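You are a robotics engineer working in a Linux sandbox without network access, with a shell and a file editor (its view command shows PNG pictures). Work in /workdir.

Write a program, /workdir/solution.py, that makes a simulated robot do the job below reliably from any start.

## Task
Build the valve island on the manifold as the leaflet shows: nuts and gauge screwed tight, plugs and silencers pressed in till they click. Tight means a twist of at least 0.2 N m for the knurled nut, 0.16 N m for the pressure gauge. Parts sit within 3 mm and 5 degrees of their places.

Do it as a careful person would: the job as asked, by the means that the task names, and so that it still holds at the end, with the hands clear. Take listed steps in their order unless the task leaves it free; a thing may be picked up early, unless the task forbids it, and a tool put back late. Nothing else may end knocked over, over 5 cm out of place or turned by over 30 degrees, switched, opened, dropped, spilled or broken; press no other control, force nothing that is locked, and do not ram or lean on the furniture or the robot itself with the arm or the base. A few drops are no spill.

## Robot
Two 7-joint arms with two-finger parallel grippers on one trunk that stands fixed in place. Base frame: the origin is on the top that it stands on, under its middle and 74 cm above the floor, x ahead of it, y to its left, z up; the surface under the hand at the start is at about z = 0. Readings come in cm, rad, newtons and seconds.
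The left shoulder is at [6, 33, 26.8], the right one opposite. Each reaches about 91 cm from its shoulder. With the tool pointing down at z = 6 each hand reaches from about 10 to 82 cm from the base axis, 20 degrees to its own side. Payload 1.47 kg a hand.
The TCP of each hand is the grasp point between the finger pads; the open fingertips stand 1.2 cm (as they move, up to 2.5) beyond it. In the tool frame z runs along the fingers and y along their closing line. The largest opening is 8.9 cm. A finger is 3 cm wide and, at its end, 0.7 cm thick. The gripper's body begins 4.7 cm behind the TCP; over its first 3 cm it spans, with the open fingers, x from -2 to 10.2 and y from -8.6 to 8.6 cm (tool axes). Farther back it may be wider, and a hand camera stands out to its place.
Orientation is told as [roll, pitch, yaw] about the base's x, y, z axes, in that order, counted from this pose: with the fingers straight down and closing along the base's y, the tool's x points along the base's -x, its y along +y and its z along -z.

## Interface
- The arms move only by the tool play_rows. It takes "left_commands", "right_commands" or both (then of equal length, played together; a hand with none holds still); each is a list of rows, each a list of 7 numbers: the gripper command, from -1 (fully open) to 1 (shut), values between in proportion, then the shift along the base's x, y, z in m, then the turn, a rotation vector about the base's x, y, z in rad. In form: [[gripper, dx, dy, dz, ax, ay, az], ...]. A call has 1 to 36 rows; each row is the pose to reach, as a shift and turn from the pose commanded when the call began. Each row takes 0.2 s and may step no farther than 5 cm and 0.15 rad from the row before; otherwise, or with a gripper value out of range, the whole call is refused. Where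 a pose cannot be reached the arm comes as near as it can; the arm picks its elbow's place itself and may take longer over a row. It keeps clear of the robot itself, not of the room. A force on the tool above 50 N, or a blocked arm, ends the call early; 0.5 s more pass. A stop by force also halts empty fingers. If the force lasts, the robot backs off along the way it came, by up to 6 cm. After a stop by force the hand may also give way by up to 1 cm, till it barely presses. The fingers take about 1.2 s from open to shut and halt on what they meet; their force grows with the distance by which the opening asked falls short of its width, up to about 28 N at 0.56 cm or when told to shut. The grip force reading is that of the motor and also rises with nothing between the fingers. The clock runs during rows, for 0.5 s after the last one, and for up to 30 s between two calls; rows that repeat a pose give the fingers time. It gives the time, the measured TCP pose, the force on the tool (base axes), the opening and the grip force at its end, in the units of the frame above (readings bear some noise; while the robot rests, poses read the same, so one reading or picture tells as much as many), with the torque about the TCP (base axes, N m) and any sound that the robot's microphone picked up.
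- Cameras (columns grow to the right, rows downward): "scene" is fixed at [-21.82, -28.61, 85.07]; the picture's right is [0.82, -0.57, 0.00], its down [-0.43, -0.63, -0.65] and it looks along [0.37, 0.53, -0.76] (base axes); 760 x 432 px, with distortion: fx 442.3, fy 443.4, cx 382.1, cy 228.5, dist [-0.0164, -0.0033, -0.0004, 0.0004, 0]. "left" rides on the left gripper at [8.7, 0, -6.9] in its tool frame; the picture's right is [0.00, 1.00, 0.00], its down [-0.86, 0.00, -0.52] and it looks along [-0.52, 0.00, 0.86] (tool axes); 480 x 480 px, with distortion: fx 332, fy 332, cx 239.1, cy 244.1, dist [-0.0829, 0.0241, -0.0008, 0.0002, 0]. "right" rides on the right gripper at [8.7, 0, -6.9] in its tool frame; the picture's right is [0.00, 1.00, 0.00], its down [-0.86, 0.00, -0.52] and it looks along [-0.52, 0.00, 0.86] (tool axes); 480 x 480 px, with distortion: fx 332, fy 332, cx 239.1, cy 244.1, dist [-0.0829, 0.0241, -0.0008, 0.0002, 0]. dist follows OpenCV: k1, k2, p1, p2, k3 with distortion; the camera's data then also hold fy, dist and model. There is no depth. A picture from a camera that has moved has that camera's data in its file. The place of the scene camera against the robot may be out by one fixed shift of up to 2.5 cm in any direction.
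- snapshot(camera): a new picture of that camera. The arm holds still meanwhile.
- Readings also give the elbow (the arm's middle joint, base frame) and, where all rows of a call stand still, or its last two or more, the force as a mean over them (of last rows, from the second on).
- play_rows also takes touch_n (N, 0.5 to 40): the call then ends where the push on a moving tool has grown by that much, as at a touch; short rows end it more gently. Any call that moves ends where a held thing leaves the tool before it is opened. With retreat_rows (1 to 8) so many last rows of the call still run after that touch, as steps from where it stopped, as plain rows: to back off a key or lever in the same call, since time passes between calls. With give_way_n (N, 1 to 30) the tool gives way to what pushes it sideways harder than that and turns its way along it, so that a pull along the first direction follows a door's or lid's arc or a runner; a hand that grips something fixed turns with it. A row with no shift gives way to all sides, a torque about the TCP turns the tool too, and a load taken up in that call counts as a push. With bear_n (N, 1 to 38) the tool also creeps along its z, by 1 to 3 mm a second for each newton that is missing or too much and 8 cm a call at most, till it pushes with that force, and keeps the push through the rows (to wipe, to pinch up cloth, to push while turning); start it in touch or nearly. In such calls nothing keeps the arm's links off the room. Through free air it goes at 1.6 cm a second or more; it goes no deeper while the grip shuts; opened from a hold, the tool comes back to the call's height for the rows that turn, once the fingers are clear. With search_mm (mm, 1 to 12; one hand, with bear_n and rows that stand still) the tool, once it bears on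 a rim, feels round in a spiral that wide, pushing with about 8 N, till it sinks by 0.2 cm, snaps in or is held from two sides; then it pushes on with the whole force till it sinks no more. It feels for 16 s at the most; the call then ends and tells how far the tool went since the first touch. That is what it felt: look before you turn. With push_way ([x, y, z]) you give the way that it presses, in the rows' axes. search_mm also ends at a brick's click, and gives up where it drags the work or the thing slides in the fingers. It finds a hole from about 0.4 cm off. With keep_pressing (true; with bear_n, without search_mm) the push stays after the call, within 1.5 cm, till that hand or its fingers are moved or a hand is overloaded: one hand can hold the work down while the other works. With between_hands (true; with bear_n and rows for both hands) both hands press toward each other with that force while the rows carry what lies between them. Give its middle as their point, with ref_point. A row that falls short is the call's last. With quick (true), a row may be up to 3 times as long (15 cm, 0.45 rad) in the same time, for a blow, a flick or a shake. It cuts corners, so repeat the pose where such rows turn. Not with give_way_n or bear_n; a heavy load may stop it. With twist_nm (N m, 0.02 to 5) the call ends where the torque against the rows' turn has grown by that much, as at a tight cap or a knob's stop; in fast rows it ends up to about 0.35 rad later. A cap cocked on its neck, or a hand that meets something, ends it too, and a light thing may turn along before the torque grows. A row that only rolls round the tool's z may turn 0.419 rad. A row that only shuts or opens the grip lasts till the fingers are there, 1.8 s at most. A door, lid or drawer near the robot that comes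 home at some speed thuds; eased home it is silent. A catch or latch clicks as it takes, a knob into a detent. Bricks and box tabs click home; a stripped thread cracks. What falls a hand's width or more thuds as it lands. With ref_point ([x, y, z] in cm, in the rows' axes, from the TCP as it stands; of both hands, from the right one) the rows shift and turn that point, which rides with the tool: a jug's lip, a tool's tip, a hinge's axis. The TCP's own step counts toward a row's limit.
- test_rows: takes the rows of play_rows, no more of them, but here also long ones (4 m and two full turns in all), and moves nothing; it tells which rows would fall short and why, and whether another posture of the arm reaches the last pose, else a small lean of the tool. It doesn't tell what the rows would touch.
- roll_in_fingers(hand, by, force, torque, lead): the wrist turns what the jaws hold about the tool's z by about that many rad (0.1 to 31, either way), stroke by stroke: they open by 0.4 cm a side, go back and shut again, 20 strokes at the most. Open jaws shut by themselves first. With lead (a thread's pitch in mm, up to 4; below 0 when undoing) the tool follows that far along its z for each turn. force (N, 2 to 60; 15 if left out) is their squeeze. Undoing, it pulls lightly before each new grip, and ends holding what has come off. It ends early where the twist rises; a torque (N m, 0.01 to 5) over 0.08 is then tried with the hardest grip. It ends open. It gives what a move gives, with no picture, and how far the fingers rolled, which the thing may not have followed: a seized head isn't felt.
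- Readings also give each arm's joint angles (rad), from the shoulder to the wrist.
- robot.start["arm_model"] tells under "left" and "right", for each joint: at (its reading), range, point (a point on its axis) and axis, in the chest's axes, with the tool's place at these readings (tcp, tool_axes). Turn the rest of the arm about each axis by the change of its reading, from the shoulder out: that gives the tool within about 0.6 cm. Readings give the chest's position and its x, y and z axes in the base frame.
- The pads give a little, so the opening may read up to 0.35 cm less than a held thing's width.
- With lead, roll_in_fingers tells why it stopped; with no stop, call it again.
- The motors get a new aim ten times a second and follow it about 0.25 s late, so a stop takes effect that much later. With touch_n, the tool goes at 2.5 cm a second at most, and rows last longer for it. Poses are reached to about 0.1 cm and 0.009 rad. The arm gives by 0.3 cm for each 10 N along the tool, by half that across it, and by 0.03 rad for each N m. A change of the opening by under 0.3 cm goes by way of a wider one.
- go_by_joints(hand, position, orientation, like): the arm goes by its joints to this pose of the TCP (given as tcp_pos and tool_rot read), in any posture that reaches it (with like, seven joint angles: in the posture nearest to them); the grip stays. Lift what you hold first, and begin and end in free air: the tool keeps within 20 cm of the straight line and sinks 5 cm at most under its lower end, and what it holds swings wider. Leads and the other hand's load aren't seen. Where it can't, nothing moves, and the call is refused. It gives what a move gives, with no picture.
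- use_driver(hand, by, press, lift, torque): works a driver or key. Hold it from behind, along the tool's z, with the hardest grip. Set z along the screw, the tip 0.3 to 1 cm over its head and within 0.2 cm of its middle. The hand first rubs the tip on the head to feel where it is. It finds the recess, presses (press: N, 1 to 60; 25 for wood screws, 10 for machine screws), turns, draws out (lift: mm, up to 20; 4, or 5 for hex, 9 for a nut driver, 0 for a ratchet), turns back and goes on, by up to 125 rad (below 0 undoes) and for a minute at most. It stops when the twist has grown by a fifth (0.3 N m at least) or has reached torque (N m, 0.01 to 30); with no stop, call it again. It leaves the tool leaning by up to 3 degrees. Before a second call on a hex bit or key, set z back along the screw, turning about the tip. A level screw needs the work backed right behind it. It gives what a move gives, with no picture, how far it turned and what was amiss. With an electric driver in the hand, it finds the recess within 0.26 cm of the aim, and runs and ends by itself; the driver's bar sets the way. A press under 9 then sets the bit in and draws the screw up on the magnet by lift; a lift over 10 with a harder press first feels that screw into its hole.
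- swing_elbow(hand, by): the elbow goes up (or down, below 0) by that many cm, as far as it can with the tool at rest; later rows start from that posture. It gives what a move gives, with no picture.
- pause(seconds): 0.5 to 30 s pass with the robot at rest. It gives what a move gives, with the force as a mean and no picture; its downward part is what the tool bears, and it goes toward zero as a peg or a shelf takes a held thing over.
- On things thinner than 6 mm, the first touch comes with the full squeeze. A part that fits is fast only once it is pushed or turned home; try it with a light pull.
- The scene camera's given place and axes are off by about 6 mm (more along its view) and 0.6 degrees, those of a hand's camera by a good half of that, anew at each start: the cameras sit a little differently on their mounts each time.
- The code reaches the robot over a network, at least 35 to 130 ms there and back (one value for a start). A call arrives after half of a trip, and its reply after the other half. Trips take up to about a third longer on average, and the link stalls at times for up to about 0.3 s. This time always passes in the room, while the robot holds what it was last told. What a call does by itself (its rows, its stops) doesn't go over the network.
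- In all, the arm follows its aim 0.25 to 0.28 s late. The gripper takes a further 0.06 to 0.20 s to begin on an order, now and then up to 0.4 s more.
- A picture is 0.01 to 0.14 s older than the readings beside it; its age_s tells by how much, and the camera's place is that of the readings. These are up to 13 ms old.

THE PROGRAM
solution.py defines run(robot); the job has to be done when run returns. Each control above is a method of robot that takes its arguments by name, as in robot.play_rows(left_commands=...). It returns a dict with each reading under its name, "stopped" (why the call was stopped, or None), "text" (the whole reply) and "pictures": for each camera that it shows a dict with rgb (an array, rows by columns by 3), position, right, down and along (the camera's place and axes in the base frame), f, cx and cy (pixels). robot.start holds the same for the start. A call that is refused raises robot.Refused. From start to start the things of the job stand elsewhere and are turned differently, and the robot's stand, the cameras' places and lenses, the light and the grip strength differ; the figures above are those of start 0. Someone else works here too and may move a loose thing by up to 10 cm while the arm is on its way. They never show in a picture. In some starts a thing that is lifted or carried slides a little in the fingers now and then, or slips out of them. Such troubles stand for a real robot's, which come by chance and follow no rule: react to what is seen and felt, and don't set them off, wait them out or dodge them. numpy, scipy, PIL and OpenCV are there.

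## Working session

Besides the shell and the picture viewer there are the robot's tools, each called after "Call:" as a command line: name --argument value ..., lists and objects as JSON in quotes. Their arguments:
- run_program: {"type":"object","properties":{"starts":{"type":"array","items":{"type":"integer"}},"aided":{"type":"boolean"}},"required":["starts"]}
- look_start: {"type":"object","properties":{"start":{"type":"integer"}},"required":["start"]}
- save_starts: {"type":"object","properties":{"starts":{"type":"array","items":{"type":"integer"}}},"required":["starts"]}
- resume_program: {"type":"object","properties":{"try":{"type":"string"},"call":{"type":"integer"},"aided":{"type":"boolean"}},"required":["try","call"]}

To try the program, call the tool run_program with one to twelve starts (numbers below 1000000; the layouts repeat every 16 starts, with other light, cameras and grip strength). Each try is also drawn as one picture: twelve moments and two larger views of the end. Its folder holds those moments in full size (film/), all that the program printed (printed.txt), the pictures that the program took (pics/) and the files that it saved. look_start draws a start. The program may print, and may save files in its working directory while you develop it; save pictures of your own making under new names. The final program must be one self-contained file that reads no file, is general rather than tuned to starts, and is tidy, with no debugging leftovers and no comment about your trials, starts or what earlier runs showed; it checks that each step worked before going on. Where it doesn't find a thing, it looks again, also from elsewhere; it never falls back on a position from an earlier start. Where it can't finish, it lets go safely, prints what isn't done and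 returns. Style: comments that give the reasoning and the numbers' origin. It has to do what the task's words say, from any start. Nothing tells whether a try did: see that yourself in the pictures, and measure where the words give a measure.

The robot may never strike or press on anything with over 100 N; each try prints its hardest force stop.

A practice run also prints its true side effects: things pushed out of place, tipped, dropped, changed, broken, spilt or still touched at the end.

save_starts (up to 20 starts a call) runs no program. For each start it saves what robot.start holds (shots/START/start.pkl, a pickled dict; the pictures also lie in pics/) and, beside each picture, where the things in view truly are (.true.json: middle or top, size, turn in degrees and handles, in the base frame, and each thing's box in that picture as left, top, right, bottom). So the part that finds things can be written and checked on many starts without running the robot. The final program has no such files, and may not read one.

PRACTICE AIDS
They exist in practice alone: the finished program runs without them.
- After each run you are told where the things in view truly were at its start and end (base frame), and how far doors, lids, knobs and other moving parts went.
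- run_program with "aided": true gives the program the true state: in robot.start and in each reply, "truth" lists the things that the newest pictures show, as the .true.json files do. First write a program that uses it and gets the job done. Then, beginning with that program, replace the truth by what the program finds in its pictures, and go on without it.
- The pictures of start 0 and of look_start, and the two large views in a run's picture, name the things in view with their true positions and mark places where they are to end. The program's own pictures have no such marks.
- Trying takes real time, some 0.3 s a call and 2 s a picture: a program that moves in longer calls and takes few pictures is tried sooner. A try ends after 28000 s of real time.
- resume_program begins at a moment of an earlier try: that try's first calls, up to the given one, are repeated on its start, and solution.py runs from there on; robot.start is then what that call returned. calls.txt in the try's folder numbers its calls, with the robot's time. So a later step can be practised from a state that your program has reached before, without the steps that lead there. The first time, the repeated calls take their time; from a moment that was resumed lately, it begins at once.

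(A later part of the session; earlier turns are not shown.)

```bash
cd /workdir/dev/src; cat 10_geometry.py 20_arm.py 30_picture.py 32_colours.py
```

```text
# --------------------------------------------------------------------------------------
# Poses are 4 x 4 matrices, lengths are in cm and angles in rad.
# --------------------------------------------------------------------------------------
X, Y, Z = np.eye(3)
FINGERS_DOWN = np.diag([-1.0, 1.0, -1.0, 1.0])  # the tool at roll = pitch = yaw = 0


def turn(axis, angle):
    """Pose (or a stack of them) that turns about a unit axis through the origin."""
    angle = np.asarray(angle, float)[..., None, None]
    x, y, z = axis
    k = np.array([[0, -z, y, 0], [z, 0, -x, 0], [-y, x, 0, 0], [0, 0, 0, 0]], float)
    return np.eye(4) + np.sin(angle) * k + (1 - np.cos(angle)) * (k @ k)


def shift(vector):
    """Pose (or a stack of them) that shifts by a vector."""
    vector = np.asarray(vector, float)
    pose = np.tile(np.eye(4), vector.shape[:-1] + (1, 1))
    pose[..., :3, 3] = vector
    return pose


def turn_by(rotation_vector):
    angle = np.linalg.norm(rotation_vector)
    return turn(np.asarray(rotation_vector) / angle, angle) if angle > 1e-12 else np.eye(4)


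def turn_about(point, rotation_vector):
    return shift(point) @ turn_by(rotation_vector) @ shift(-np.asarray(point, float))


def flat(x, y, z=0.0, yaw=0.0):
    """Pose of something that stands upright."""
    return shift((x, y, z)) @ turn(Z, yaw)


def frame(x_axis, y_axis, z_axis, origin=(0, 0, 0)):
    pose = shift(origin)
    pose[:3, :3] = np.column_stack([x_axis, y_axis, z_axis])
    return pose


def pointing(z_axis, origin=(0, 0, 0)):
    """Some pose whose z axis lies along the given direction."""
    z_axis = unit(z_axis)
    x_axis = unit(np.cross(Y if abs(z_axis[1]) < 0.9 else X, z_axis))
    return frame(x_axis, np.cross(z_axis, x_axis), z_axis, origin)


def inverse(pose):
    return np.linalg.inv(pose)


def apply(pose, points):
    """Points (n x 3, or one) taken through a pose or through each of a stack of poses."""
    points = np.asarray(points, float)
    if points.ndim == 1:
        return pose[..., :3, :3] @ points + pose[..., :3, 3]
    return points @ np.swapaxes(pose[..., :3, :3], -1, -2) + pose[..., None, :3, 3]


def unit(vector):
    vector = np.asarray(vector, float)
    return vector / np.maximum(np.linalg.norm(vector, axis=-1, keepdims=True), 1e-12)


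def wrap(angle):
    return (angle + math.pi) % (2 * math.pi) - math.pi


def yaw_of(pose):
    return math.atan2(pose[1, 0], pose[0, 0])


def tilt_of(pose):
    """Angle between a pose's z axis and the vertical."""
    return np.arccos(np.clip(pose[..., 2, 2], -1, 1))


def lean_of(tool):
    """Angle between the fingers and straight down."""
    return math.pi - tilt_of(tool)


def difference(goal, pose):
    """Shift and rotation vector (base axes) that take a pose to the goal."""
    spin = Rotation.from_matrix(goal[..., :3, :3] @ np.swapaxes(pose[..., :3, :3], -1, -2))
    return goal[..., :3, 3] - pose[..., :3, 3], spin.as_rotvec()


def moved(pose, by=(0, 0, 0), spin=(0, 0, 0)):
    """The pose shifted, and turned about its own origin, both in base axes."""
    return shift(by) @ turn_about(pose[:3, 3], spin) @ pose


def tool_pose(position, roll=0.0, pitch=0.0, yaw=0.0):
    """Pose of the tool from its position and orientation as the robot tells them."""
    return shift(position) @ turn(Z, yaw) @ turn(Y, pitch) @ turn(X, roll) @ FINGERS_DOWN


def angles_of(tool):
    """The tool's roll, pitch and yaw, as the robot takes them."""
    yaw = yaw_of(tool @ FINGERS_DOWN)
    rest = turn(Z, -yaw) @ tool @ FINGERS_DOWN
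    return [math.atan2(-rest[1, 2], rest[1, 1]), math.atan2(-rest[2, 0], rest[0, 0]), yaw]


class Solid:
    """Something to keep clear of: a box or an upright cylinder, and the gap that it is owed."""

    def __init__(self, pose, half, gap, cylinder=False):
        self.pose, self.half, self.gap, self.cylinder = pose, np.array(half, float), gap, cylinder
        self.to_own = inverse(pose)
        extent = np.abs(pose[:3, :3]) @ self.half + gap
        self.low, self.high = pose[:3, 3] - extent, pose[:3, 3] + extent

    @classmethod
    def between(cls, low, high, gap, pose=np.eye(4), cylinder=False):
        low, high = np.array(low, float), np.array(high, float)
        return cls(pose @ shift((low + high) / 2), (high - low) / 2, gap, cylinder)

    @classmethod
    def capsule(cls, a, b, radius):
        a, b = np.array(a, float), np.array(b, float)
        return cls(pointing(b - a, (a + b) / 2), (0, 0, np.linalg.norm(b - a) / 2), radius)

    def distance(self, points):
        """How far the points are outside the solid and its gap; below 0 within."""
        own = np.abs(self.to_own[:3, :3] @ points.reshape(-1, 3).T + self.to_own[:3, 3:])
        beyond = own - self.half[:, None]
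        if self.cylinder:
            beyond = np.array([np.sqrt(own[0] ** 2 + own[1] ** 2) - self.half[0], beyond[2]])
        outside = np.sqrt((np.maximum(beyond, 0) ** 2).sum(0))
        return (outside + np.minimum(beyond.max(0), 0) - self.gap).reshape(points.shape[:-1])


AMPLE = 3.0  # more clearance than this makes no difference to a choice


def clearance(centres, radii, solids):
    """Least distance from each of n sets of balls (n x m x 3) to the solids, AMPLE at most."""
    least = np.full(len(centres), AMPLE)
    if not len(centres):
        return least
    # Only those sets, and those of their balls, whose bounding boxes come near a solid count.
    lows, highs = np.array([(solid.low, solid.high) for solid in solids]).transpose(1, 0, 2)[..., None]
    by_axis = np.ascontiguousarray(centres.transpose(2, 0, 1))
    near_balls, near_sets = (
        ((by_axis.max(axis) + reach > lows) & (by_axis.min(axis) - reach < highs)).all(1)
        for axis, reach in ((1, radii + AMPLE), (2, radii.max() + AMPLE)))
    for i in np.flatnonzero(near_balls.any(1) & near_sets.any(1)):
        sets, balls = near_sets[i], near_balls[i]
        distances = solids[i].distance(centres[sets][:, balls]) - radii[balls]
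        least[sets] = np.minimum(least[sets], distances.min(1))
    return least


def balls_along(a, b, radius):
    """Rows [x, y, z, radius] of balls that fill a capsule to within a seventh of its radius."""
    count = math.ceil(np.linalg.norm(np.subtract(b, a)) / radius) + 1
    return np.column_stack([np.linspace(a, b, count), np.full(count, radius)])


def moved_balls(pose, balls):
    return np.column_stack([apply(pose, balls[:, :3]), balls[:, 3]])


# --------------------------------------------------------------------------------------
# The robot's shape and kinematics. Sizes not given with the task are measured off pictures.
# --------------------------------------------------------------------------------------
FULL_OPENING = 8.9

# Capsules round the right arm's links with all joints at 0, from the arm's foot:
# (joints before the link, one end, other end, radius). The left arm is its mirror image.
LINKS = (
    (0, (0, 0, 0), (0, 0, 15), 5.2), (1, (0, 0, 15), (0, 0, 26.7), 5.0),
    (2, (0, 0, 26.7), (0, 7.5, 26.7), 5.0), (2, (0, 7.5, 26.7), (0, 7.5, 38), 5.0),
    (2, (0, 7.5, 38), (0, 0, 38), 5.0), (2, (0, 0, 38), (0, 0, 45), 4.8),
    (3, (0, 0, 45), (0, 0, 50), 4.6), (3, (0, 0, 50), (5.25, 0, 56), 4.6),
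    (4, (5.25, 0, 56), (5.25, -7.5, 56), 4.6), (4, (5.25, -7.5, 56), (-2.5, -7.5, 63), 4.6),
    (4, (-2.5, -7.5, 63), (-2.5, 0, 63), 4.6), (4, (-2.5, 0, 63), (-2.5, 0, 74), 4.6),
    (5, (-2.5, 0, 74), (-2.5, -6, 82), 3.8), (5, (-2.5, -6, 82), (-2.5, -6, 90.3), 3.8),
    (6, (-2.5, -6, 90.3), (-2.5, 2, 90.3), 4.5), (6, (-2.5, 1, 90.3), (-10.1, 0, 90), 4.5),
    (6, (-10.1, 0, 88.5), (-10.1, 0, 97), 4.5), (7, (-10.1, 0, 97), (-10.1, 0, 102), 4.2),
)
ROBOT_GAP = 1.2  # the robot itself stops about 1 cm short of its own body

# Foot, neck, bracket and pole of the mast between the arms, and the arms' foot plates and cables.
FIXED_BODY = [
    Solid.between((-5, -5, 0), (5, 5, 4), 0.9, cylinder=True),
    Solid.between((-3.6, -3.6, 4), (3.6, 3.6, 8.5), 0.9, cylinder=True),
    Solid.between((-11, -2.8, 8.4), (7.4, 2.8, 10.7), 0.5),
    Solid.capsule((-0.3, 0, 10.6), (-21, 0, 80), 1.7 + ROBOT_GAP),
] + [solid for y in (-33, 33) for solid in (
    Solid.between((-0.4, y - 6.4, 0), (12.4, y + 6.4, 1.0), 0.6, cylinder=True),
    Solid.between((-5, y - 3, 0), (2, y + 3, 5), ROBOT_GAP))]
# The arms' columns stay where they are, whatever the joints do.
COLUMNS = [Solid.between((x - radius, y - radius, 0), (x + radius, y + radius, top), 1.05, cylinder=True)
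           for x, radius, top in ((7.7, 5.9, 8.1), (7.1, 4.8, 26.7)) for y in (-33, 33)]
# What the robot itself keeps a hand away from, as though its fingers stood wide open.
GUARDED = COLUMNS + FIXED_BODY[:2]

MAST_BALLS = np.vstack([
    balls_along((0, 0, 1), (0, 0, 3), 5.0), balls_along((0, 0, 4), (0, 0, 8), 3.8),
    balls_along((-10, 0, 9.5), (5, 0, 9.5), 3.3), balls_along((-0.3, 0, 10.6), (-21, 0, 80), 2.4)])
FOOT_BALLS = np.array([(6 + 4.6 * math.cos(a), y + 4.6 * math.sin(a), 0.5, 2.0)
                       for a in np.arange(16) * math.pi / 8 for y in (-33, 33)]
                      + [(x, y, 3, 3.0) for x in (-3, 0) for y in (-33, 33)])


def fingertip(opening):
    """How far the fingertips stand beyond the TCP: they swing on 5.5 cm links."""
    return math.sqrt(5.5 ** 2 - (opening / 2 - 0.82) ** 2) - 2.98


@functools.lru_cache(maxsize=None)
def hand_balls(opening):
    """Balls that fill the gripper and its camera, in the tool's frame."""
    tip, pad = fingertip(opening), opening / 2
    hinge = (0, min(pad + 4.4, 7.9), tip - 7.1)
    finger = np.vstack([
        balls_along((-1.15, pad + 0.35, tip - 0.35), (1.15, pad + 0.35, tip - 0.35), 0.38),
        *(balls_along((x, pad + 0.35, tip - 0.8), (x, pad + 0.35, tip - 3.6), 0.42)
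          for x in (-1.15, 1.15)),
        balls_along((0, pad + 0.7, tip - 1.5), (0, pad + 0.9, tip - 4.2), 0.85),
        balls_along((0, pad + 1.6, tip - 4.9), hinge, 0.85),
        balls_along(hinge, (0, 4, -8.5), 1.0),
        [(0, 2.6, -7.4, 2.7), (0, 1.5, -10.5, 3.8), (0, 1.5, -14, 3.8), (-4, 1, -9.9, 2.0)]])
    middle = [(0, 0, -7.4, 2.7), (8.9, 0, -8.2, 2.2), (6, 0, -10.3, 1.5), (0, 5, -16.5, 1.6)]
    return np.vstack([finger, finger * (1, -1, 1, 1), middle])


# A few large balls round the same gripper do for keeping it off the robot's own arms.
HAND_HULL = np.array([(0, 0, -1, 3.5), (0, 4.5, -5.5, 3.2), (0, -4.5, -5.5, 3.2), (0, 0, -10, 5.4),
                      (8.9, 0, -8.2, 3.2)])

# Ways of holding the arm, in order of preference: (third joint, wrist turned over). With the
# third joint at 0 the arm lies in one upright plane, which takes the least room.
POSTURES = ((0.0, False), (0.6, False), (-0.6, False), (0.5, True), (-0.5, True),
            (1.0, False), (-1.0, False), (1.0, True), (-1.0, True))


def cramp(joints):
    """Cost of an arm folded so tightly, or leaning so far back, that the robot may refuse it."""
    return 12 * np.maximum(joints[..., 3] - 2.97, 0) + 8 * np.maximum(-1.0 - joints[..., 1], 0)


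class Kinematics:
    """One arm's joints and links, for whole stacks of poses at a time."""

    def __init__(self, start, name):
        model = start["arm_model"][name]
        chest = frame(*start["chest axes"], start["chest position"])
        self.limits = np.array(model["range"]) + (0.06, -0.06)
        self.points = apply(chest, model["point"])
        self.axes = unit(np.array(model["axis"]) @ chest[:3, :3].T)
        tool = chest @ frame(*model["tool_axes"], model["tcp"])
        tool[:3, :3] = Rotation.from_matrix(tool[:3, :3]).as_matrix()

        # The model is given at the present readings: turn it back to all joints at 0.
        back = self.links(-np.array([model["at"]]))[:, 0]
        self.axes = np.array([pose[:3, :3] @ axis for pose, axis in zip(back, self.axes)])
        self.points = np.array([apply(pose, point) for pose, point in zip(back, self.points)])
        self.tool = back[7] @ tool
        self.foot = self.points[0] * (1, 1, 0)
        self.side = np.sign(self.foot[1])
        mirror = (1, -self.side, 1)
        self.capsules = [(link, self.foot + np.multiply(a, mirror),
                          self.foot + np.multiply(b, mirror), radius)
                         for link, a, b, radius in LINKS]
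        balls = [(link, ball) for link, a, b, radius in self.capsules
                 for ball in balls_along(a, b, radius)]
        balls += [(8, (*apply(self.tool, ball[:3]), ball[3])) for ball in HAND_HULL]
        self.ball_link = np.array([link for link, _ in balls])
        self.ball = np.array([ball for _, ball in balls])

    def links(self, joints):
        """For n sets of joint angles, how each of the 8 links has moved (8 x n x 4 x 4)."""
        poses = [np.tile(np.eye(4), (len(joints), 1, 1))]
        for point, axis, angle in zip(self.points, self.axes, joints.T):
            own = turn(axis, angle)
            own[:, :3, 3] = point - own[:, :3, :3] @ point
            poses.append(poses[-1] @ own)
        return np.array(poses)

    def forward(self, joints):
        return self.links(np.atleast_2d(joints))[7] @ self.tool

    def solve(self, goals, posture=POSTURES[0], seed=None):
        """Joint angles for a stack of tool poses, by damped Newton steps; and which are valid."""
        third, turned_over = posture
        if seed is None:
            wrist = apply(goals, (0, 0, -24)) - self.foot
            joints = np.tile([0, -0.2, third, 2.2, 0, 1.1, 0], (len(goals), 1))
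            joints[:, 0] = np.arctan2(wrist[:, 1], wrist[:, 0]) * self.axes[0, 2] - third
            if turned_over:
                joints[:, 4:6] = (math.copysign(2.7, -third), -1.0)
            own = inverse(self.forward(joints)) @ goals
            joints[:, 6] = np.arctan2(own[:, 1, 0] - own[:, 0, 1], own[:, 0, 0] + own[:, 1, 1])
            joints[:, 6] *= np.sign(self.axes[6] @ self.tool[:3, 2])
        else:
            joints = np.array(np.broadcast_to(seed, (len(goals), 7)))
        free = [0, 1, 3, 4, 5, 6]
        lever = 20.0  # cm per rad, to weigh turns against shifts
        open_ = np.arange(len(goals))
        for _ in range(25):
            links = self.links(joints[open_])
            tools = links[7] @ self.tool
            by, spin = difference(goals[open_], tools)
            error = np.hstack([by, lever * spin])
            axes = np.stack([links[i][:, :3, :3] @ self.axes[i] for i in free], 1)
            points = np.stack([apply(links[i], self.points[i]) for i in free], 1)
            rates = np.concatenate([np.cross(axes, tools[:, None, :3, 3] - points), lever * axes], 2)
            step = np.linalg.solve(rates @ rates.transpose(0, 2, 1) + 0.3 * np.eye(6),
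                                   rates @ error[..., None])[..., 0]
            step *= np.minimum(1, 0.5 / np.maximum(np.abs(step).max(1, keepdims=True), 1e-9))
            joints[np.ix_(open_, free)] += step
            open_ = open_[np.abs(error).max(1) > 0.005]
            if not len(open_):
                break
        middle = self.limits.mean(1)
        joints = middle + wrap(joints - middle)
        valid = ((joints > self.limits[:, 0]) & (joints < self.limits[:, 1])).all(1)
        valid &= joints[:, 3] > 0.75  # the elbow is straight at 0.4 and goes soft and slow near it
        valid &= joints[:, 1] > -1.45  # go_by_joints won't lay the upper arm flat on its back
        valid[open_] = False
        return joints, valid

    def centres(self, joints):
        """Where the balls that fill the links are, for n sets of joint angles (n x m x 3)."""
        links = self.links(joints)
        return np.concatenate([apply(links[min(link, 7)], self.ball[self.ball_link == link, :3])
                               for link in range(9)], 1)

    def clearance(self, joints, solids):
        """Least distance of the links from the solids, and of the wrist and hand from the arm."""
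        centres = self.centres(joints)
        radii, link = self.ball[:, 3], self.ball_link
        moving = (link >= 2) & (link <= 7)
        least = clearance(centres[:, moving], radii[moving], solids)
        for inner, outer in ((link <= 2, link >= 6), ((link == 3) | (link == 4), link == 8)):
            apart = np.linalg.norm(centres[:, inner, None] - centres[:, None, outer], axis=-1)
            apart -= radii[inner, None] + radii[outer] + 0.3
            least = np.minimum(least, apart.min((1, 2)))
        return least

    def solids(self, joints):
        """The arm at these joint angles, as the other arm has to see it."""
        links = self.links(np.array([joints]))[:, 0]
        solids = [Solid.capsule(apply(links[link], a), apply(links[link], b), radius + ROBOT_GAP)
                  for link, a, b, radius in self.capsules]
        return solids + [Solid(links[7] @ self.tool @ shift(ball[:3]), (0, 0, 0), ball[3] + 2.5)
                         for ball in HAND_HULL]


# --------------------------------------------------------------------------------------
# Pictures
# --------------------------------------------------------------------------------------
# Logarithms of red, green and blue to lightness, yellowness and greenness.
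OPPONENTS = np.array([[1 / 3, 1, -0.5], [1 / 3, 0, 1], [1 / 3, -1, -0.5]], np.float32)

# The corners of a solid that just encloses the ball of radius 1.
BALL = 1.13 * unit([corner for corner in itertools.product((-1, 0, 1), repeat=3) if any(corner)])


def camera_pose(data):
    pose = frame(data["right"], data["down"], data["along"], data["position"])
    pose[:3, :3] = Rotation.from_matrix(pose[:3, :3]).as_matrix()
    return pose


def sample(image, pixels):
    """An image's values between its pixels."""
    pixels = np.asarray(pixels, np.float32)
    rows = pixels if pixels.ndim == 3 else pixels.reshape(1, -1, 2)
    values = cv2.remap(image, rows, None, cv2.INTER_LINEAR, borderMode=cv2.BORDER_REPLICATE)
    return values.reshape(pixels.shape[:-1] + image.shape[2:])


class Picture:
    """A hand camera's picture with its pose and lens, and the pixels that the robot leaves clear."""

    def __init__(self, data, tool, mount):
        self.rgb, self.tool, self.pose = data["rgb"], tool, tool @ mount
        self.focal = np.array([data["f"], data.get("fy", data["f"])])
        self.centre = np.array([data["cx"], data["cy"]])
        self.distortion = np.array(data.get("dist", np.zeros(5)), float)
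        self.clear = np.zeros(self.rgb.shape[:2], np.uint8)
        self.clear[2:-30, 2:-2] = 1  # the gripper's body shows in the last rows
        self.hidden = None
        # In logarithms a contrast is the same in light and in shade; the 20 keeps grain down.
        self.tones = np.log(self.rgb.astype(np.float32) + 20)

    @property
    def eye(self):
        return self.pose[:3, 3]

    def project(self, points):
        """Pixels of points in the base frame; far outside the picture for those behind it."""
        own = (np.asarray(points) - self.eye) @ self.pose[:3, :3]
        depth = np.maximum(own[..., 2], 1e-3)
        x, y = own[..., 0] / depth, own[..., 1] / depth
        r2 = np.minimum(x * x + y * y, 2.0)  # the lens formula folds back beyond the picture
        k1, k2, p1, p2, k3 = self.distortion
        radial = 1 + r2 * (k1 + r2 * (k2 + r2 * k3))
        bent = np.stack([x * radial + 2 * p1 * x * y + p2 * (r2 + 2 * x * x),
                         y * radial + 2 * p2 * x * y + p1 * (r2 + 2 * y * y)], -1)
        return np.clip(self.centre + self.focal * bent, -2e4, 2e4)

    def on_level(self, pixels, height):
        """Where the rays through these pixels meet a level plane."""
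        pixels = np.asarray(pixels, float)
        lens = np.array([[self.focal[0], 0, self.centre[0]], [0, self.focal[1], self.centre[1]],
                         [0, 0, 1]])
        straight = cv2.undistortPoints(pixels.reshape(-1, 1, 2), lens, self.distortion)[:, 0]
        rays = np.column_stack([straight, np.ones(len(straight))]) @ self.pose[:3, :3].T
        points = self.eye + rays * ((height - self.eye[2]) / np.minimum(rays[:, 2:], -1e-3))
        return points.reshape(pixels.shape[:-1] + (3,))

    def ground(self):
        """For each fourth pixel, the point of the table's plane that it looks at."""
        height, width = self.clear.shape
        return self.on_level(np.dstack(np.meshgrid(np.arange(2, width, 4), np.arange(2, height, 4))), 0)

    def level_view(self, low, high, height, step):
        """Pixels that show a grid (x down, y across) on a level plane, and the grid's points."""
        x, y = np.meshgrid(*(np.arange(a, b, step) for a, b in zip(low, high)), indexing="ij")
        points = np.stack([x, y, np.full_like(x, height)], -1).astype(np.float32)
        return self.project(points), points

    def shows(self, pixels):
        return sample(self.clear, pixels) > 0

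    def scale_at(self, point):
        """Pixels to the cm at a point."""
        return self.focal[0] / max((point - self.eye) @ self.pose[:3, 2], 1.0)

    @property
    def pixel_size(self):
        """Cm to the pixel at the picture's middle, at the height of the parts."""
        return 1 / self.scale_at(self.on_level(self.centre, 2.0))

    def hide(self, balls):
        """Marks the pixels behind some balls (rows of x, y, z and radius) as not clear."""
        self.hidden = balls
        corners = balls[:, None, :3] + balls[:, None, 3:] * BALL
        depths = (corners - self.eye) @ self.pose[:3, 2]
        for outline, depth in zip(self.project(corners), depths):
            if (depth > 1.0).sum() > 13:
                hull = cv2.convexHull(np.round(outline[depth > 1.0]).astype(np.int32))
                cv2.fillConvexPoly(self.clear, hull, 0)

    def balance(self, expected, last):
        """Takes all colours relative to the table's nearby, which rids them of the camera's
        cast and exposure and of broad shadows, and rates them as each material.

        `expected` tells what each pixel should show. Returns the table's colour; where too
        little of it shows, that is the `last` one of this camera.
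        """
        colours = cv2.GaussianBlur(self.tones, (0, 0), 0.7) @ OPPONENTS
        on_table, on_plate = ((expected == MATERIAL[name]) & (self.clear > 0) for name in ("table", "plate"))
        table = last
        if on_table.mean() > 0.04 or last is None:
            # The table is the yellowest of the broad surfaces: close in on it from that side.
            chosen = colours[on_table if on_table.any() else ~on_table][::16]
            table = chosen[np.argsort(chosen[:, 1])[int(0.7 * len(chosen))]]
            for _ in range(4):
                table = np.median(chosen[np.abs(chosen - table)[:, 1] < 0.07], 0)
        self.colours = colours - local_colour(colours, on_table, table)
        self.costs = np.dstack([material_cost(self.colours, name).astype(np.float16) for name in MATERIALS])
        self.costs[..., MATERIAL["table"]] = ground_cost(self.colours)
        if on_plate.sum() > 400:  # a nut is often only a little lighter than the plate next to it
            plate = local_colour(colours, on_plate, np.median(colours[on_plate], 0))
            self.costs[..., MATERIAL["plate"]] = ground_cost(colours - plate)
        return table


# Lightness, yellowness and greenness of each material against the table: (mean, spread).
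MATERIALS = {
    "table": ((0.0, 0.0, 0.0), (0.10, 0.018, 0.012)),
    "paper": ((0.2, -0.13, -0.04), (0.22, 0.035, 0.02)),
    "plate": ((-0.4, -0.28, -0.03), (0.2, 0.04, 0.02)),
    "metal": ((0.22, -0.185, -0.033), (0.3, 0.06, 0.028)),
    "steel": ((-0.6, -0.23, -0.03), (0.28, 0.045, 0.018)),
    "white": ((0.22, -0.138, -0.03), (0.28, 0.028, 0.02)),
    "label": ((-0.25, -0.08, -0.005), (0.28, 0.04, 0.013)),
    "grey": ((-0.08, -0.16, -0.02), (0.33, 0.055, 0.017)),
    "black": ((-0.58, -0.15, -0.037), (0.28, 0.065, 0.018)),
    "hole": ((-1.0, -0.2, -0.07), (0.24, 0.3, 0.05)),
    "gold": ((-0.15, 0.56, 0.155), (0.32, 0.18, 0.07)),
    "brass": ((-0.3, 0.16, 0.04), (0.42, 0.14, 0.04)),
    "blue": ((-0.35, -0.82, -0.02), (0.3, 0.29, 0.045)),
    "navy": ((-0.5, -0.36, -0.06), (0.25, 0.18, 0.025)),
    "orange": ((0.0, 0.5, -0.02), (0.18, 0.3, 0.055)),
}
SHADE = ((-0.35, -0.015, 0.0), (0.25, 0.025, 0.015))
# Glossy parts and labels turn pale where they face a lamp, and a nut's rim mirrors the table.
GLARE = {"gold": ((0.3, 0.15, 0.02), (0.15, 0.15, 0.05)),
         "label": ((0.25, -0.17, -0.035), (0.15, 0.03, 0.015)),
         "black": ((0.0, -0.17, -0.04), (0.2, 0.04, 0.015)),
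         "steel": ((-0.3, -0.045, -0.005), (0.15, 0.03, 0.01))}
# In any light a hole is darker than the face round it and a label lighter, by 0.25 or more.
STANDS_OUT = {"hole": -1, "label": 1}
MATERIAL = {name: index for index, name in enumerate(MATERIALS)}
UNKNOWN = len(MATERIALS)


def colour_cost(colours, mean, spread):
    """Minus the log likelihood of each colour, with long tails."""
    off = (colours - np.float32(mean)) / np.float32(spread)
    return 4 * np.log1p(np.einsum("...i,...i", off, off) / 8) + float(np.log(spread).sum())


def ground_cost(colours):
    """The same for an even surface that the colours are relative to, in light or in shade."""
    return np.minimum(colour_cost(colours, *MATERIALS["table"]), colour_cost(colours, *SHADE) + 0.5)


def material_cost(colours, name):
    cost = colour_cost(colours, *MATERIALS[name])
    return np.minimum(cost, colour_cost(colours, *GLARE[name]) + 2) if name in GLARE else cost


def local_colour(colours, likely, usual):
    """How the colour of a broad surface drifts over the picture, from where it likely shows."""
    small, likely = colours[2::4, 2::4], likely[2::4, 2::4]
    nearby = np.broadcast_to(usual, small.shape)
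    for spread in ((0.6, 0.04, 0.04), (0.3, 0.03, 0.03)):
        weight = likely * np.exp(-0.5 * (((small - nearby) / spread) ** 2).sum(-1))
        total = cv2.GaussianBlur(np.dstack([weight[..., None] * (small - usual), weight]), (0, 0), 6)
        nearby = usual + total[..., :3] / (total[..., 3:] + 0.1)  # a faint likeness draws little
    return cv2.resize(nearby.astype(np.float32), colours.shape[1::-1])
```

```bash
cd /workdir/dev/src; cat 33_shapes.py 35_kinds.py 36_manifold.py 38_edges.py
```

```text
# --------------------------------------------------------------------------------------
# What the things look like. All sizes are measured off close, calibrated pictures.
# --------------------------------------------------------------------------------------
class Prism:
    """A convex piece of a thing: a polygon drawn out along the z axis of a pose."""

    def __init__(self, material, pose, polygon, length, rounding=0.0):
        self.material, self.length, self.rounding = material, length, rounding
        self.base, self.axis = pose[:3, 3], pose[:3, 2]
        bottom = apply(pose, np.column_stack([polygon, np.zeros(len(polygon))]))
        top = bottom + length * self.axis
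        self.corners = np.vstack([bottom, top])
        self.round = len(polygon) > 8
        along = np.roll(bottom, -1, 0) - bottom
        sides = unit(np.cross(along, self.axis))
        # An edge: its start, its run, the normals of its two faces, and whether it is sharp.
        self.edges = []
        for low, high, run, side, last in zip(bottom, top, along, sides, np.roll(sides, 1, 0)):
            self.edges.append((high, run, self.axis, side if length else self.axis, True))
            if length:
                self.edges.append((low, run, -self.axis, side, True))
                self.edges.append((low, high - low, last, side, not self.round))


def rod(material, base, axis, length, diameter, sides=28, rounding=0.0):
    angles = 2 * math.pi * np.arange(sides) / sides
    polygon = diameter / 2 * np.column_stack([np.cos(angles), np.sin(angles)])
    return Prism(material, pointing(axis, base), polygon, length, rounding)


def block(material, base, axis, length, width, depth, rounding=0.0):
    polygon = np.array([(-1, -1), (1, -1), (1, 1), (-1, 1)]) * (width / 2, depth / 2)
    return Prism(material, pointing(axis, base), polygon, length, rounding)


class Shape:
    """A body, and pieces or flat marks that stand on its faces or on one another."""

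    def __init__(self, *prisms, spacing=0.25):
        self.prisms = prisms
        self.materials = np.array([MATERIAL[prism.material] for prism in prisms])
        self.marks = np.array([not prism.length and np.ptp(prism.corners, axis=0).max() < 1.5
                               for prism in prisms])
        self.corners = np.vstack([prism.corners for prism in prisms])
        # About the most that each material can show of itself, in cm2.
        self.areas = np.bincount(self.materials, [np.sort(np.ptp(prism.corners, axis=0))[1:].prod()
                                                  * (1.4 if prism.length else 0.8) for prism in prisms], UNKNOWN)
        self.middle = (self.corners.min(0) + self.corners.max(0)) / 2
        self.radius = np.linalg.norm(self.corners - self.middle, axis=1).max()
        self.long = self.radius > 3  # of the parts, the valves and the coils
        rows = []
        for index, prism in enumerate(prisms):
            for start, run, one, other, sharp in prism.edges:
                length = np.linalg.norm(run)
                count = math.ceil(length / spacing)
                for part in (np.arange(count) + 0.5) / count:
                    rows.append((start + part * run, run / length, one, other, sharp,
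                                 prism.rounding, length / count, index))
        (self.points, self.runs, self.normals, self.other_normals, self.sharp, self.roundings,
         self.lengths, self.owners) = (np.array(column) for column in zip(*rows))
        # A large thing may reach behind the camera, so its outline needs points all along.
        outlines = [np.vstack([prism.corners, self.points[(self.owners == index) & (self.radius > 10)]])
                    for index, prism in enumerate(prisms)]
        self.outlines, self.first = np.vstack(outlines), np.cumsum([0] + [len(o) for o in outlines])

    def materials_at(self, pose):
        """Polished metal is light where it faces up and dark where it faces sideways."""
        metal, steel = MATERIAL["metal"], MATERIAL["steel"]
        swapped = np.isin(self.materials, (metal, steel)) & (abs(pose[2, 2]) < 0.2)
        return np.where(swapped, metal + steel - self.materials, self.materials)

    def order(self, eye):
        """The prisms from back to front, for an eye given in the shape's own frame."""
        rest = range(1, len(self.prisms))
        front = [i for i in rest if (eye - self.prisms[i].base) @ self.prisms[i].axis > 0]
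        return [i for i in reversed(rest) if i not in front and self.prisms[i].length] + [0] + front

    def paint(self, canvas, pose, picture, values, corner=(0, 0), scale=1.0):
        """Paints each prism's value where it shows. The canvas may be a scaled cut-out."""
        points = apply(pose, self.outlines)
        ahead = (points - picture.eye) @ picture.pose[:3, 2] > 0.5
        pixels = np.round((picture.project(points) - corner) * scale * 8).astype(np.int32)
        for i in self.order(apply(inverse(pose), picture.eye)):
            own = slice(*self.first[i:i + 2])
            if ahead[own].any():
                cv2.fillConvexPoly(canvas, cv2.convexHull(pixels[own][ahead[own]]), int(values[i]), shift=3)

    def edges(self, pose, picture):
        """Points on the edges that the picture should show, their directions and lengths."""
        eye = apply(inverse(pose), picture.eye)
        sight = unit(eye - self.points)
        one, other = ((normals * sight).sum(1) > 0 for normals in (self.normals, self.other_normals))
        outline = one != other
        # A rounded edge shows where the sight grazes it, or else halfway round.
        corner = self.normals + self.other_normals
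        corner /= (corner * self.normals).sum(1, keepdims=True)
        grazed = unit(np.cross(self.runs, sight))
        grazed *= np.sign((grazed * corner).sum(1, keepdims=True))
        outward = np.where(outline[:, None], grazed, unit(corner))
        points = apply(pose, self.points + self.roundings[:, None] * (outward - corner))
        order = self.order(eye)
        depth = np.zeros(len(self.prisms), int)
        depth[order] = 1 + np.arange(len(order))
        canvas = np.zeros_like(picture.clear)
        self.paint(canvas, pose, picture, depth)
        pixels = picture.project(points)
        keep = (outline | (one & self.sharp)) & picture.shows(pixels)
        keep &= sample(canvas, np.round(pixels)) <= depth[self.owners]
        return points[keep], self.runs[keep] @ pose[:3, :3].T, self.lengths[keep]


# A part's frame: upright as it is fitted, the origin under its body, x away from the robot.
def valve_shape(colour):
    return Shape(block(colour, (0, 0, 0), Z, 2.98, 8.36, 2.56, rounding=0.07),
                 rod("hole", (2.4, 0, 2.98), Z, 0, 0.92), rod("hole", (2.4, 0, 0), -Z, 0, 0.92),
                 rod("hole", (-2.6, 0, 0), -Z, 0, 0.85),
                 rod("grey", (0.4, 0, 2.98), Z, 0.42, 0.46),
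                 *(rod("black", (-4.18, 0, z), -X, 0.46, 0.87) for z in (0.8, 2.2)))


COIL_SHAPE = Shape(block("black", (0, 0, 0), Z, 2.75, 7.58, 2.79),
                   rod("hole", (2.2, 0, 2.75), Z, 0, 0.86), rod("hole", (2.2, 0, 0), -Z, 0, 0.86),
                   block("hole", (-2.4, 0, 2.75), Z, 0, 0.88, 1.27),
                   *(block("label", (1.0, y, 1.475), y * Y, 0, 0.96, 3.05) for y in (-1.42, 1.42)))
PLUG_SHAPE = Shape(block("grey", (0, 0, 0.78), Z, 2.39, 2.4, 2.2, rounding=0.19),
                   block("black", (0, 0, 0.78), -Z, 0.78, 0.75, 1.15),
                   rod("black", (-1.2, 0, 2.0), -X, 1.07, 1.39, sides=6),
                   rod("orange", (0, 0, 3.17), Z, 0, 0.58))
NUT_SHAPE = Shape(rod("steel", (0, 0, 0.6), Z, 1.0, 2.64), rod("metal", (0, 0, 0.6), -Z, 0, 2.64),
                  rod("steel", (0, 0, 0.6), -Z, 0.6, 1.83), rod("metal", (0, 0, 0), -Z, 0, 1.83),
                  rod("metal", (0, 0, 1.6), Z, 0, 2.64),
                  *(rod("brass", (0, 0, z), axis, 0, diameter)
                    for z, axis in ((0, -Z), (1.6, Z)) for diameter in (1.16, 0.82)))
SILENCER_SHAPE = Shape(rod("white", (0, 0, 1.73), Z, 2.45, 1.6), rod("white", (0, 0, 4.18), Z, 0.28, 1.34),
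                       rod("navy", (0, 0, 1.73), -Z, 0.35, 1.6), rod("navy", (0, 0, 1.38), -Z, 1.38, 0.74))
GAUGE_SHAPE = Shape(rod("black", (0, 0, 1.92), Z, 1.96, 4.2, rounding=0.17),
                    rod("white", (0, 0, 3.88), Z, 0, 3.88), rod("brass", (0, 0, 1.92), -Z, 0.72, 1.4),
                    rod("brass", (0, 0, 1.2), -Z, 1.2, 0.96))

MANIFOLD_TOP = 2.8
STATIONS = (8.4, 2.8, -2.8, -8.4)
STUD_X, STUD_TOP = 2.4, 9.8
PORTS = [(x, y) for y in STATIONS for x in (-1.2, 0, 1.2)]
SILENCER_HOLES = [(2.6, 14.8), (-2.6, 14.8)]
GAUGE_HOLE = (0, -15.0)


MANIFOLD_SHAPE = Shape(block("metal", (0, -0.2, 0), Z, MANIFOLD_TOP, 10.4, 35.6),
                       *(block("metal", (0, y - 0.2, 0.3), y * Y, 2.4, 0.6, 3.8) for y in (-17.8, 17.8)),
                       *(rod("steel", (STUD_X, y, MANIFOLD_TOP), Z, 7.0, 0.8) for y in STATIONS),
                       *(rod("steel", (x, y, MANIFOLD_TOP), Z, 0, 1.1)
                         for x, y in PORTS + SILENCER_HOLES + [GAUGE_HOLE]), spacing=1.0)
PLATE_TOP = 2.0
PLATE_SHAPE = Shape(block("black", (0, 0, 0), Z, PLATE_TOP, 19.0, 21.0),
                    block("plate", (0, 0, PLATE_TOP), Z, 0, 19.0, 21.0), spacing=1.0)
CARD = turn(Y, 0.52)  # the leaflet leans back from its lower edge
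LEAFLET_SHAPE = Shape(Prism("paper", frame(X, Z, -Y, (0, 21.3, 0)),
                            np.array([(0, 0), (19.3, 0), 30.2 * CARD[::2, 2]]), 42.6), spacing=1.5)


# --------------------------------------------------------------------------------------
# The parts
# --------------------------------------------------------------------------------------
def leaning(angle):
    """Which way is down, in its own frame, for a part that has tipped toward its x."""
    return math.sin(angle) * X - math.cos(angle) * Z


class Kind:
    """A kind of part: its looks, and the ways in which it can lie (upright first, then on end)."""

    def __init__(self, name, shape, count, downs, round_=False, contrast=1.0):
        self.name, self.shape, self.count, self.round = name, shape, count, round_
        self.contrast = contrast  # how well its colours stand out, as against the other kinds'
        self.rests = [self.lying(down) for down in [-Z] + downs]
        self.stages = self.rests[:2]  # how it is set down on its way to being upright
        self.guesses = [turn(Z, self.yaws(rest, 24)) @ rest for rest in self.rests]
        low, size = shape.corners.min(0), np.ptp(shape.corners, axis=0)
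        counts = np.ceil(size / 1.8).astype(int)
        centres = low + (np.indices(counts).reshape(3, -1).T + 0.5) * size / counts
        self.balls = np.insert(centres, 3, 0.4 * np.linalg.norm(size / counts), axis=1)

    def lying(self, down):
        """Its pose on the table with this direction of its own pointing down."""
        pose = turn_by(Rotation.align_vectors([-Z], [down])[0].as_rotvec())
        return shift((0, 0, -apply(pose, self.shape.corners)[:, 2].min())) @ pose

    def yaws(self, pose, count):
        """Turns about the vertical that make a difference to a part that lies like this."""
        return [0.0] if self.round and abs(pose[2, 2]) > 0.99 else np.arange(count) * math.tau / count

    def solid(self, pose, gap):
        corners = self.shape.corners
        return Solid.between(corners.min(0), corners.max(0), gap, pose, cylinder=self.round)


# An upside-down valve rests on its pin, and on its front edge or on one of its long edges.
VALVE_DOWNS = [X, Y, -Y, leaning(-3.03), unit((0, 0.43, 1)), unit((0, -0.43, 1))]
BLUE_VALVE, GOLD_VALVE = (Kind(f"{colour} valve", valve_shape(colour), 2, VALVE_DOWNS)
                          for colour in ("blue", "gold"))
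COIL = Kind("coil", COIL_SHAPE, 4, [X, Y, -Y, -X, Z])
GAUGE = Kind("gauge", GAUGE_SHAPE, 1, [X, Z, leaning(0.92)], round_=True)
PLUG = Kind("plug", PLUG_SHAPE, 4, [X, Y, -Y, Z, -X, leaning(-0.63), leaning(0.75)])
SILENCER = Kind("silencer", SILENCER_SHAPE, 2, [X], round_=True)
NUT = Kind("nut", NUT_SHAPE, 4, [X, Z, leaning(1.0)], round_=True, contrast=0.3)
# So near the table the hand can't give an upside-down nut a whole quarter turn. It is let go
# 15 degrees short of that, which is well past its tipping point at 61 degrees.
NUT.stages[1] = NUT.lying(leaning(1.83))
KINDS = (BLUE_VALVE, GOLD_VALVE, COIL, GAUGE, PLUG, SILENCER, NUT)


class Part:
    """A part where it was last seen or left."""

    def __init__(self, kind, pose, sharpness=0.0):
        self.kind, self.pose = kind, pose
        self.sharpness = sharpness  # pixels to the cm of the picture that the pose comes from
        self.fitted = False
        self.moves = 0  # how often it has been set down elsewhere
        self.in_the_way = False  # whether it has to be moved before the building goes on

    @property
    def middle(self):
        return apply(self.pose, self.kind.shape.middle)

    def solid(self):
        """A pose is good to about three pixels."""
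        return self.kind.solid(self.pose, 0.15 if self.fitted else min(3 / max(self.sharpness, 1), 0.6))


# --------------------------------------------------------------------------------------
# Finding the manifold, which also serves to calibrate the hand cameras
# --------------------------------------------------------------------------------------
PORT_POINTS = np.array([(x, y, MANIFOLD_TOP) for x, y in PORTS])
END_HOLES = np.array([(x, y, MANIFOLD_TOP) for x, y in SILENCER_HOLES + [GAUGE_HOLE]])


def dark_spots(picture):
    """Middles of the round, port-sized dark spots at the height of the manifold's top.

    Also gives a function that tells how much darker than its surroundings a point is.
    """
    above = picture.eye[2] - MANIFOLD_TOP
    step = above / 560  # somewhat finer than the picture's own pixels
    middle = picture.on_level(picture.centre, MANIFOLD_TOP)[:2]
    pixels, points = picture.level_view(middle - 0.8 * above, middle + 0.8 * above, MANIFOLD_TOP, step)
    grey = cv2.GaussianBlur(sample(picture.rgb, pixels).mean(2, dtype=np.float32), (0, 0), 1.2)
    disc = cv2.getStructuringElement(cv2.MORPH_ELLIPSE, (int(1.4 / step) | 1,) * 2)
    darkness = 1 - grey / np.maximum(cv2.morphologyEx(grey, cv2.MORPH_CLOSE, disc), 10)
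    darkest = cv2.dilate(darkness, disc)
    spots = ((darkness > 0.6 * darkest) & (darkest > 0.25)).astype(np.uint8)
    _, labels, stats, _ = cv2.connectedComponentsWithStats(spots)
    shown, found = picture.shows(pixels), []
    for label, (left, top, width, height, area) in enumerate(stats):
        if 0.15 < area * step ** 2 < 1.3:
            window = np.s_[max(top - 2, 0):top + height + 2, max(left - 2, 0):left + width + 2]
            inside = points[window][labels[window] == label].astype(float)
            narrow, wide = np.sqrt(np.linalg.eigvalsh(np.cov(inside[:, :2].T)))
            full = area * step ** 2 > 0.96 * 4 * math.pi * narrow * wide  # as full as an ellipse
            if wide < 1.15 * narrow + 0.003 * above / 10 and full and shown[window].all():
                found.append(inside.mean(0))
    darkness[~shown] = 0
    return (np.array(found).reshape(-1, 3),
            lambda at: sample(darkness, (at - points[0, 0])[:, 1::-1] / step))


def find_ports(picture):
    """The manifold's pose, those of its ports that the picture shows and their pixels; or None."""
    spots, darkness = dark_spots(picture)
    tree, best = cKDTree(spots), (0, None)
    apart = np.linalg.norm(spots[:, None] - spots, axis=-1)
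    for a, b in np.argwhere(np.abs(apart - (STATIONS[0] - STATIONS[1])) < 0.3):
        along = spots[a] - spots[b]
        for x, y in PORTS[:9]:  # if a is this port, b is the same one of the next station
            pose = flat(*spots[a, :2], 0, math.atan2(-along[0], along[1])) @ shift((-x, -y, 0))
            for limit in (0.55, 0.3):
                off, nearest = tree.query(apply(pose, PORT_POINTS))
                near = off < limit
                if near.sum() < 6:
                    break
                pose = flat_fit(PORT_POINTS[near], spots[nearest[near]])
            else:
                # Dowels and studs pass for ports, so the holes at the ends have to fix the pattern.
                ends = (darkness(apply(pose, END_HOLES)) > 0.15).sum()
                score = (darkness(apply(pose, PORT_POINTS)) > 0.15).sum() + 3 * ends
                if ends and score > best[0]:
                    best = (score, (pose, PORT_POINTS[near], picture.project(spots[nearest[near]])))
    return best[1] if best[0] >= 12 else None


def ports_near(picture, manifold):
    """The same for a picture too close to show the ends, where the pose is known to some mm."""
    spots, _ = dark_spots(picture)
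    off, nearest = cKDTree(spots).query(apply(manifold, PORT_POINTS))
    near = off < 0.45
    return (manifold, PORT_POINTS[near], picture.project(spots[nearest[near]])) if near.sum() > 4 else None


def flat_fit(own, seen):
    """The upright pose that takes some points nearest to where they were seen."""
    a, b = ((points - points.mean(0)) @ (1, 1j, 0) for points in (own, seen))
    spin = turn(Z, np.angle(np.vdot(a, b)))
    return shift(seen.mean(0) - apply(spin, own.mean(0))) @ spin


def calibrate(manifold, mounts, sightings):
    """Fits the manifold's pose and the cameras' mounts to (hand's name, picture, ports, pixels).

    The tool's readings are exact but the cameras sit some mm off, so pictures from differently
    turned hands only agree with the right mounts. Returns both, and the misfit in pixels.
    """
    def unpack(values):
        changes = values[3:].reshape(-1, 6)
        return (manifold @ flat(values[0], values[1], 0, values[2]),
                {name: mount @ shift(change[:3]) @ turn_by(change[3:] / 50)
                 for (name, mount), change in zip(mounts.items(), changes)})

    def misfit(values):
        pose, fitted = unpack(values)
        errors = [0.2 * values[3:]]  # a weak pull toward the mounts as given
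        for name, picture, ports, pixels in sightings:
            picture.pose = picture.tool @ fitted[name]
            errors.append((picture.project(apply(pose, ports)) - pixels).ravel())
        return np.concatenate(errors)

    values = least_squares(misfit, np.zeros(3 + 6 * len(mounts)), loss="soft_l1", f_scale=0.3).x
    return *unpack(values), 1.48 * np.median(np.abs(misfit(values)))


# --------------------------------------------------------------------------------------
# Fitting a shape's edges to pictures, which gives its pose to a fraction of a pixel
# --------------------------------------------------------------------------------------
ON_LEVEL = np.diag([1.0, 1.0, 0, 0, 0, 0.3])[[0, 1, 5]]  # what a thing at rest is free to do


def find_edges(picture, points, runs, reach):
    """Seeks the clearest edge within `reach` pixels across each point of a model's edge.

    Returns the directions searched, how far off the edges are, and how clear (0 to 1).
    """
    pixels = picture.project(points)
    along = unit(picture.project(points + 0.01 * runs) - pixels)
    across = along[:, ::-1] * (1, -1)
    steps = np.arange(-reach - 1.5, reach + 1.6, 0.5)
    line = pixels[:, None] + steps[:, None] * across[:, None]
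    colours = sum(sample(picture.tones, line + side * along[:, None]) for side in (-1.2, 0, 1.2)) / 3
    slope = np.linalg.norm(colours[:, 4:] - colours[:, :-4], axis=-1)
    before, here, after, steps = slope[:, :-2], slope[:, 1:-1], slope[:, 2:], steps[3:-3]
    peaks = (here >= before) & (here > after)
    merit = peaks * np.sqrt(here) * np.exp(-0.5 * (steps / reach) ** 2)
    best = np.arange(len(points)), merit.argmax(1)
    bend = np.maximum(2 * here[best] - before[best] - after[best], 1e-6)
    offsets = steps[best[1]] + 0.25 * np.clip((after[best] - before[best]) / bend, -1, 1)
    return across, offsets, peaks[best] * np.clip((here[best] - 0.04) / 0.16, 0, 1)


def fit_edges(shape, pose, pictures, freedom=ON_LEVEL, reaches=(4, 3, 2, 1.5, 1.5)):
    """Moves a pose till the shape's edges lie on the pictures' edges.

    Each row of `freedom` is a likely shift and turn (base axes, about the shape's middle).
    Returns the pose and the share of the edges that the pictures confirm.
    """
    total, support = np.zeros(len(freedom)), 0.0
    for reach in reaches:
        middle, rows = apply(pose, shape.middle), []
        for picture in pictures:
            points, runs, lengths = shape.edges(pose, picture)
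            if len(points):
                across, offsets, clear = find_edges(picture, points, runs, reach)
                motions = freedom[:, None, :3] + np.cross(freedom[:, None, 3:], points - middle)
                flows = (picture.project(points + 0.01 * motions) - picture.project(points)) / 0.01
                spans = np.linalg.norm(picture.project(points + lengths[:, None] * runs)
                                       - picture.project(points), axis=1)
                rows.append(((flows * across).sum(-1).T, offsets, clear, spans))
        if not rows:
            return pose, 0.0
        rates, offsets, clear, spans = (np.concatenate(column) for column in zip(*rows))
        step = np.zeros(len(freedom))
        for tolerance in reach * np.array([0.7, 0.45, 0.3, 0.3]):
            misfit = offsets - rates @ step
            # Errors are shared along an edge: 10 pixels of it count as one reading.
            weights = clear * spans / 10 / (1 + (misfit / tolerance) ** 2) ** 2 / 0.4 ** 2
            step = np.linalg.solve(rates.T @ (weights[:, None] * rates) + np.eye(len(freedom)),
                                   rates.T @ (weights * offsets) - total)
        total += step
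        change = step @ freedom
        pose = shift(change[:3]) @ turn_about(middle, change[3:]) @ pose
        support = np.average(clear * (np.abs(offsets - rates @ step) < 0.9), weights=spans + 1e-9)
    return pose, support
```

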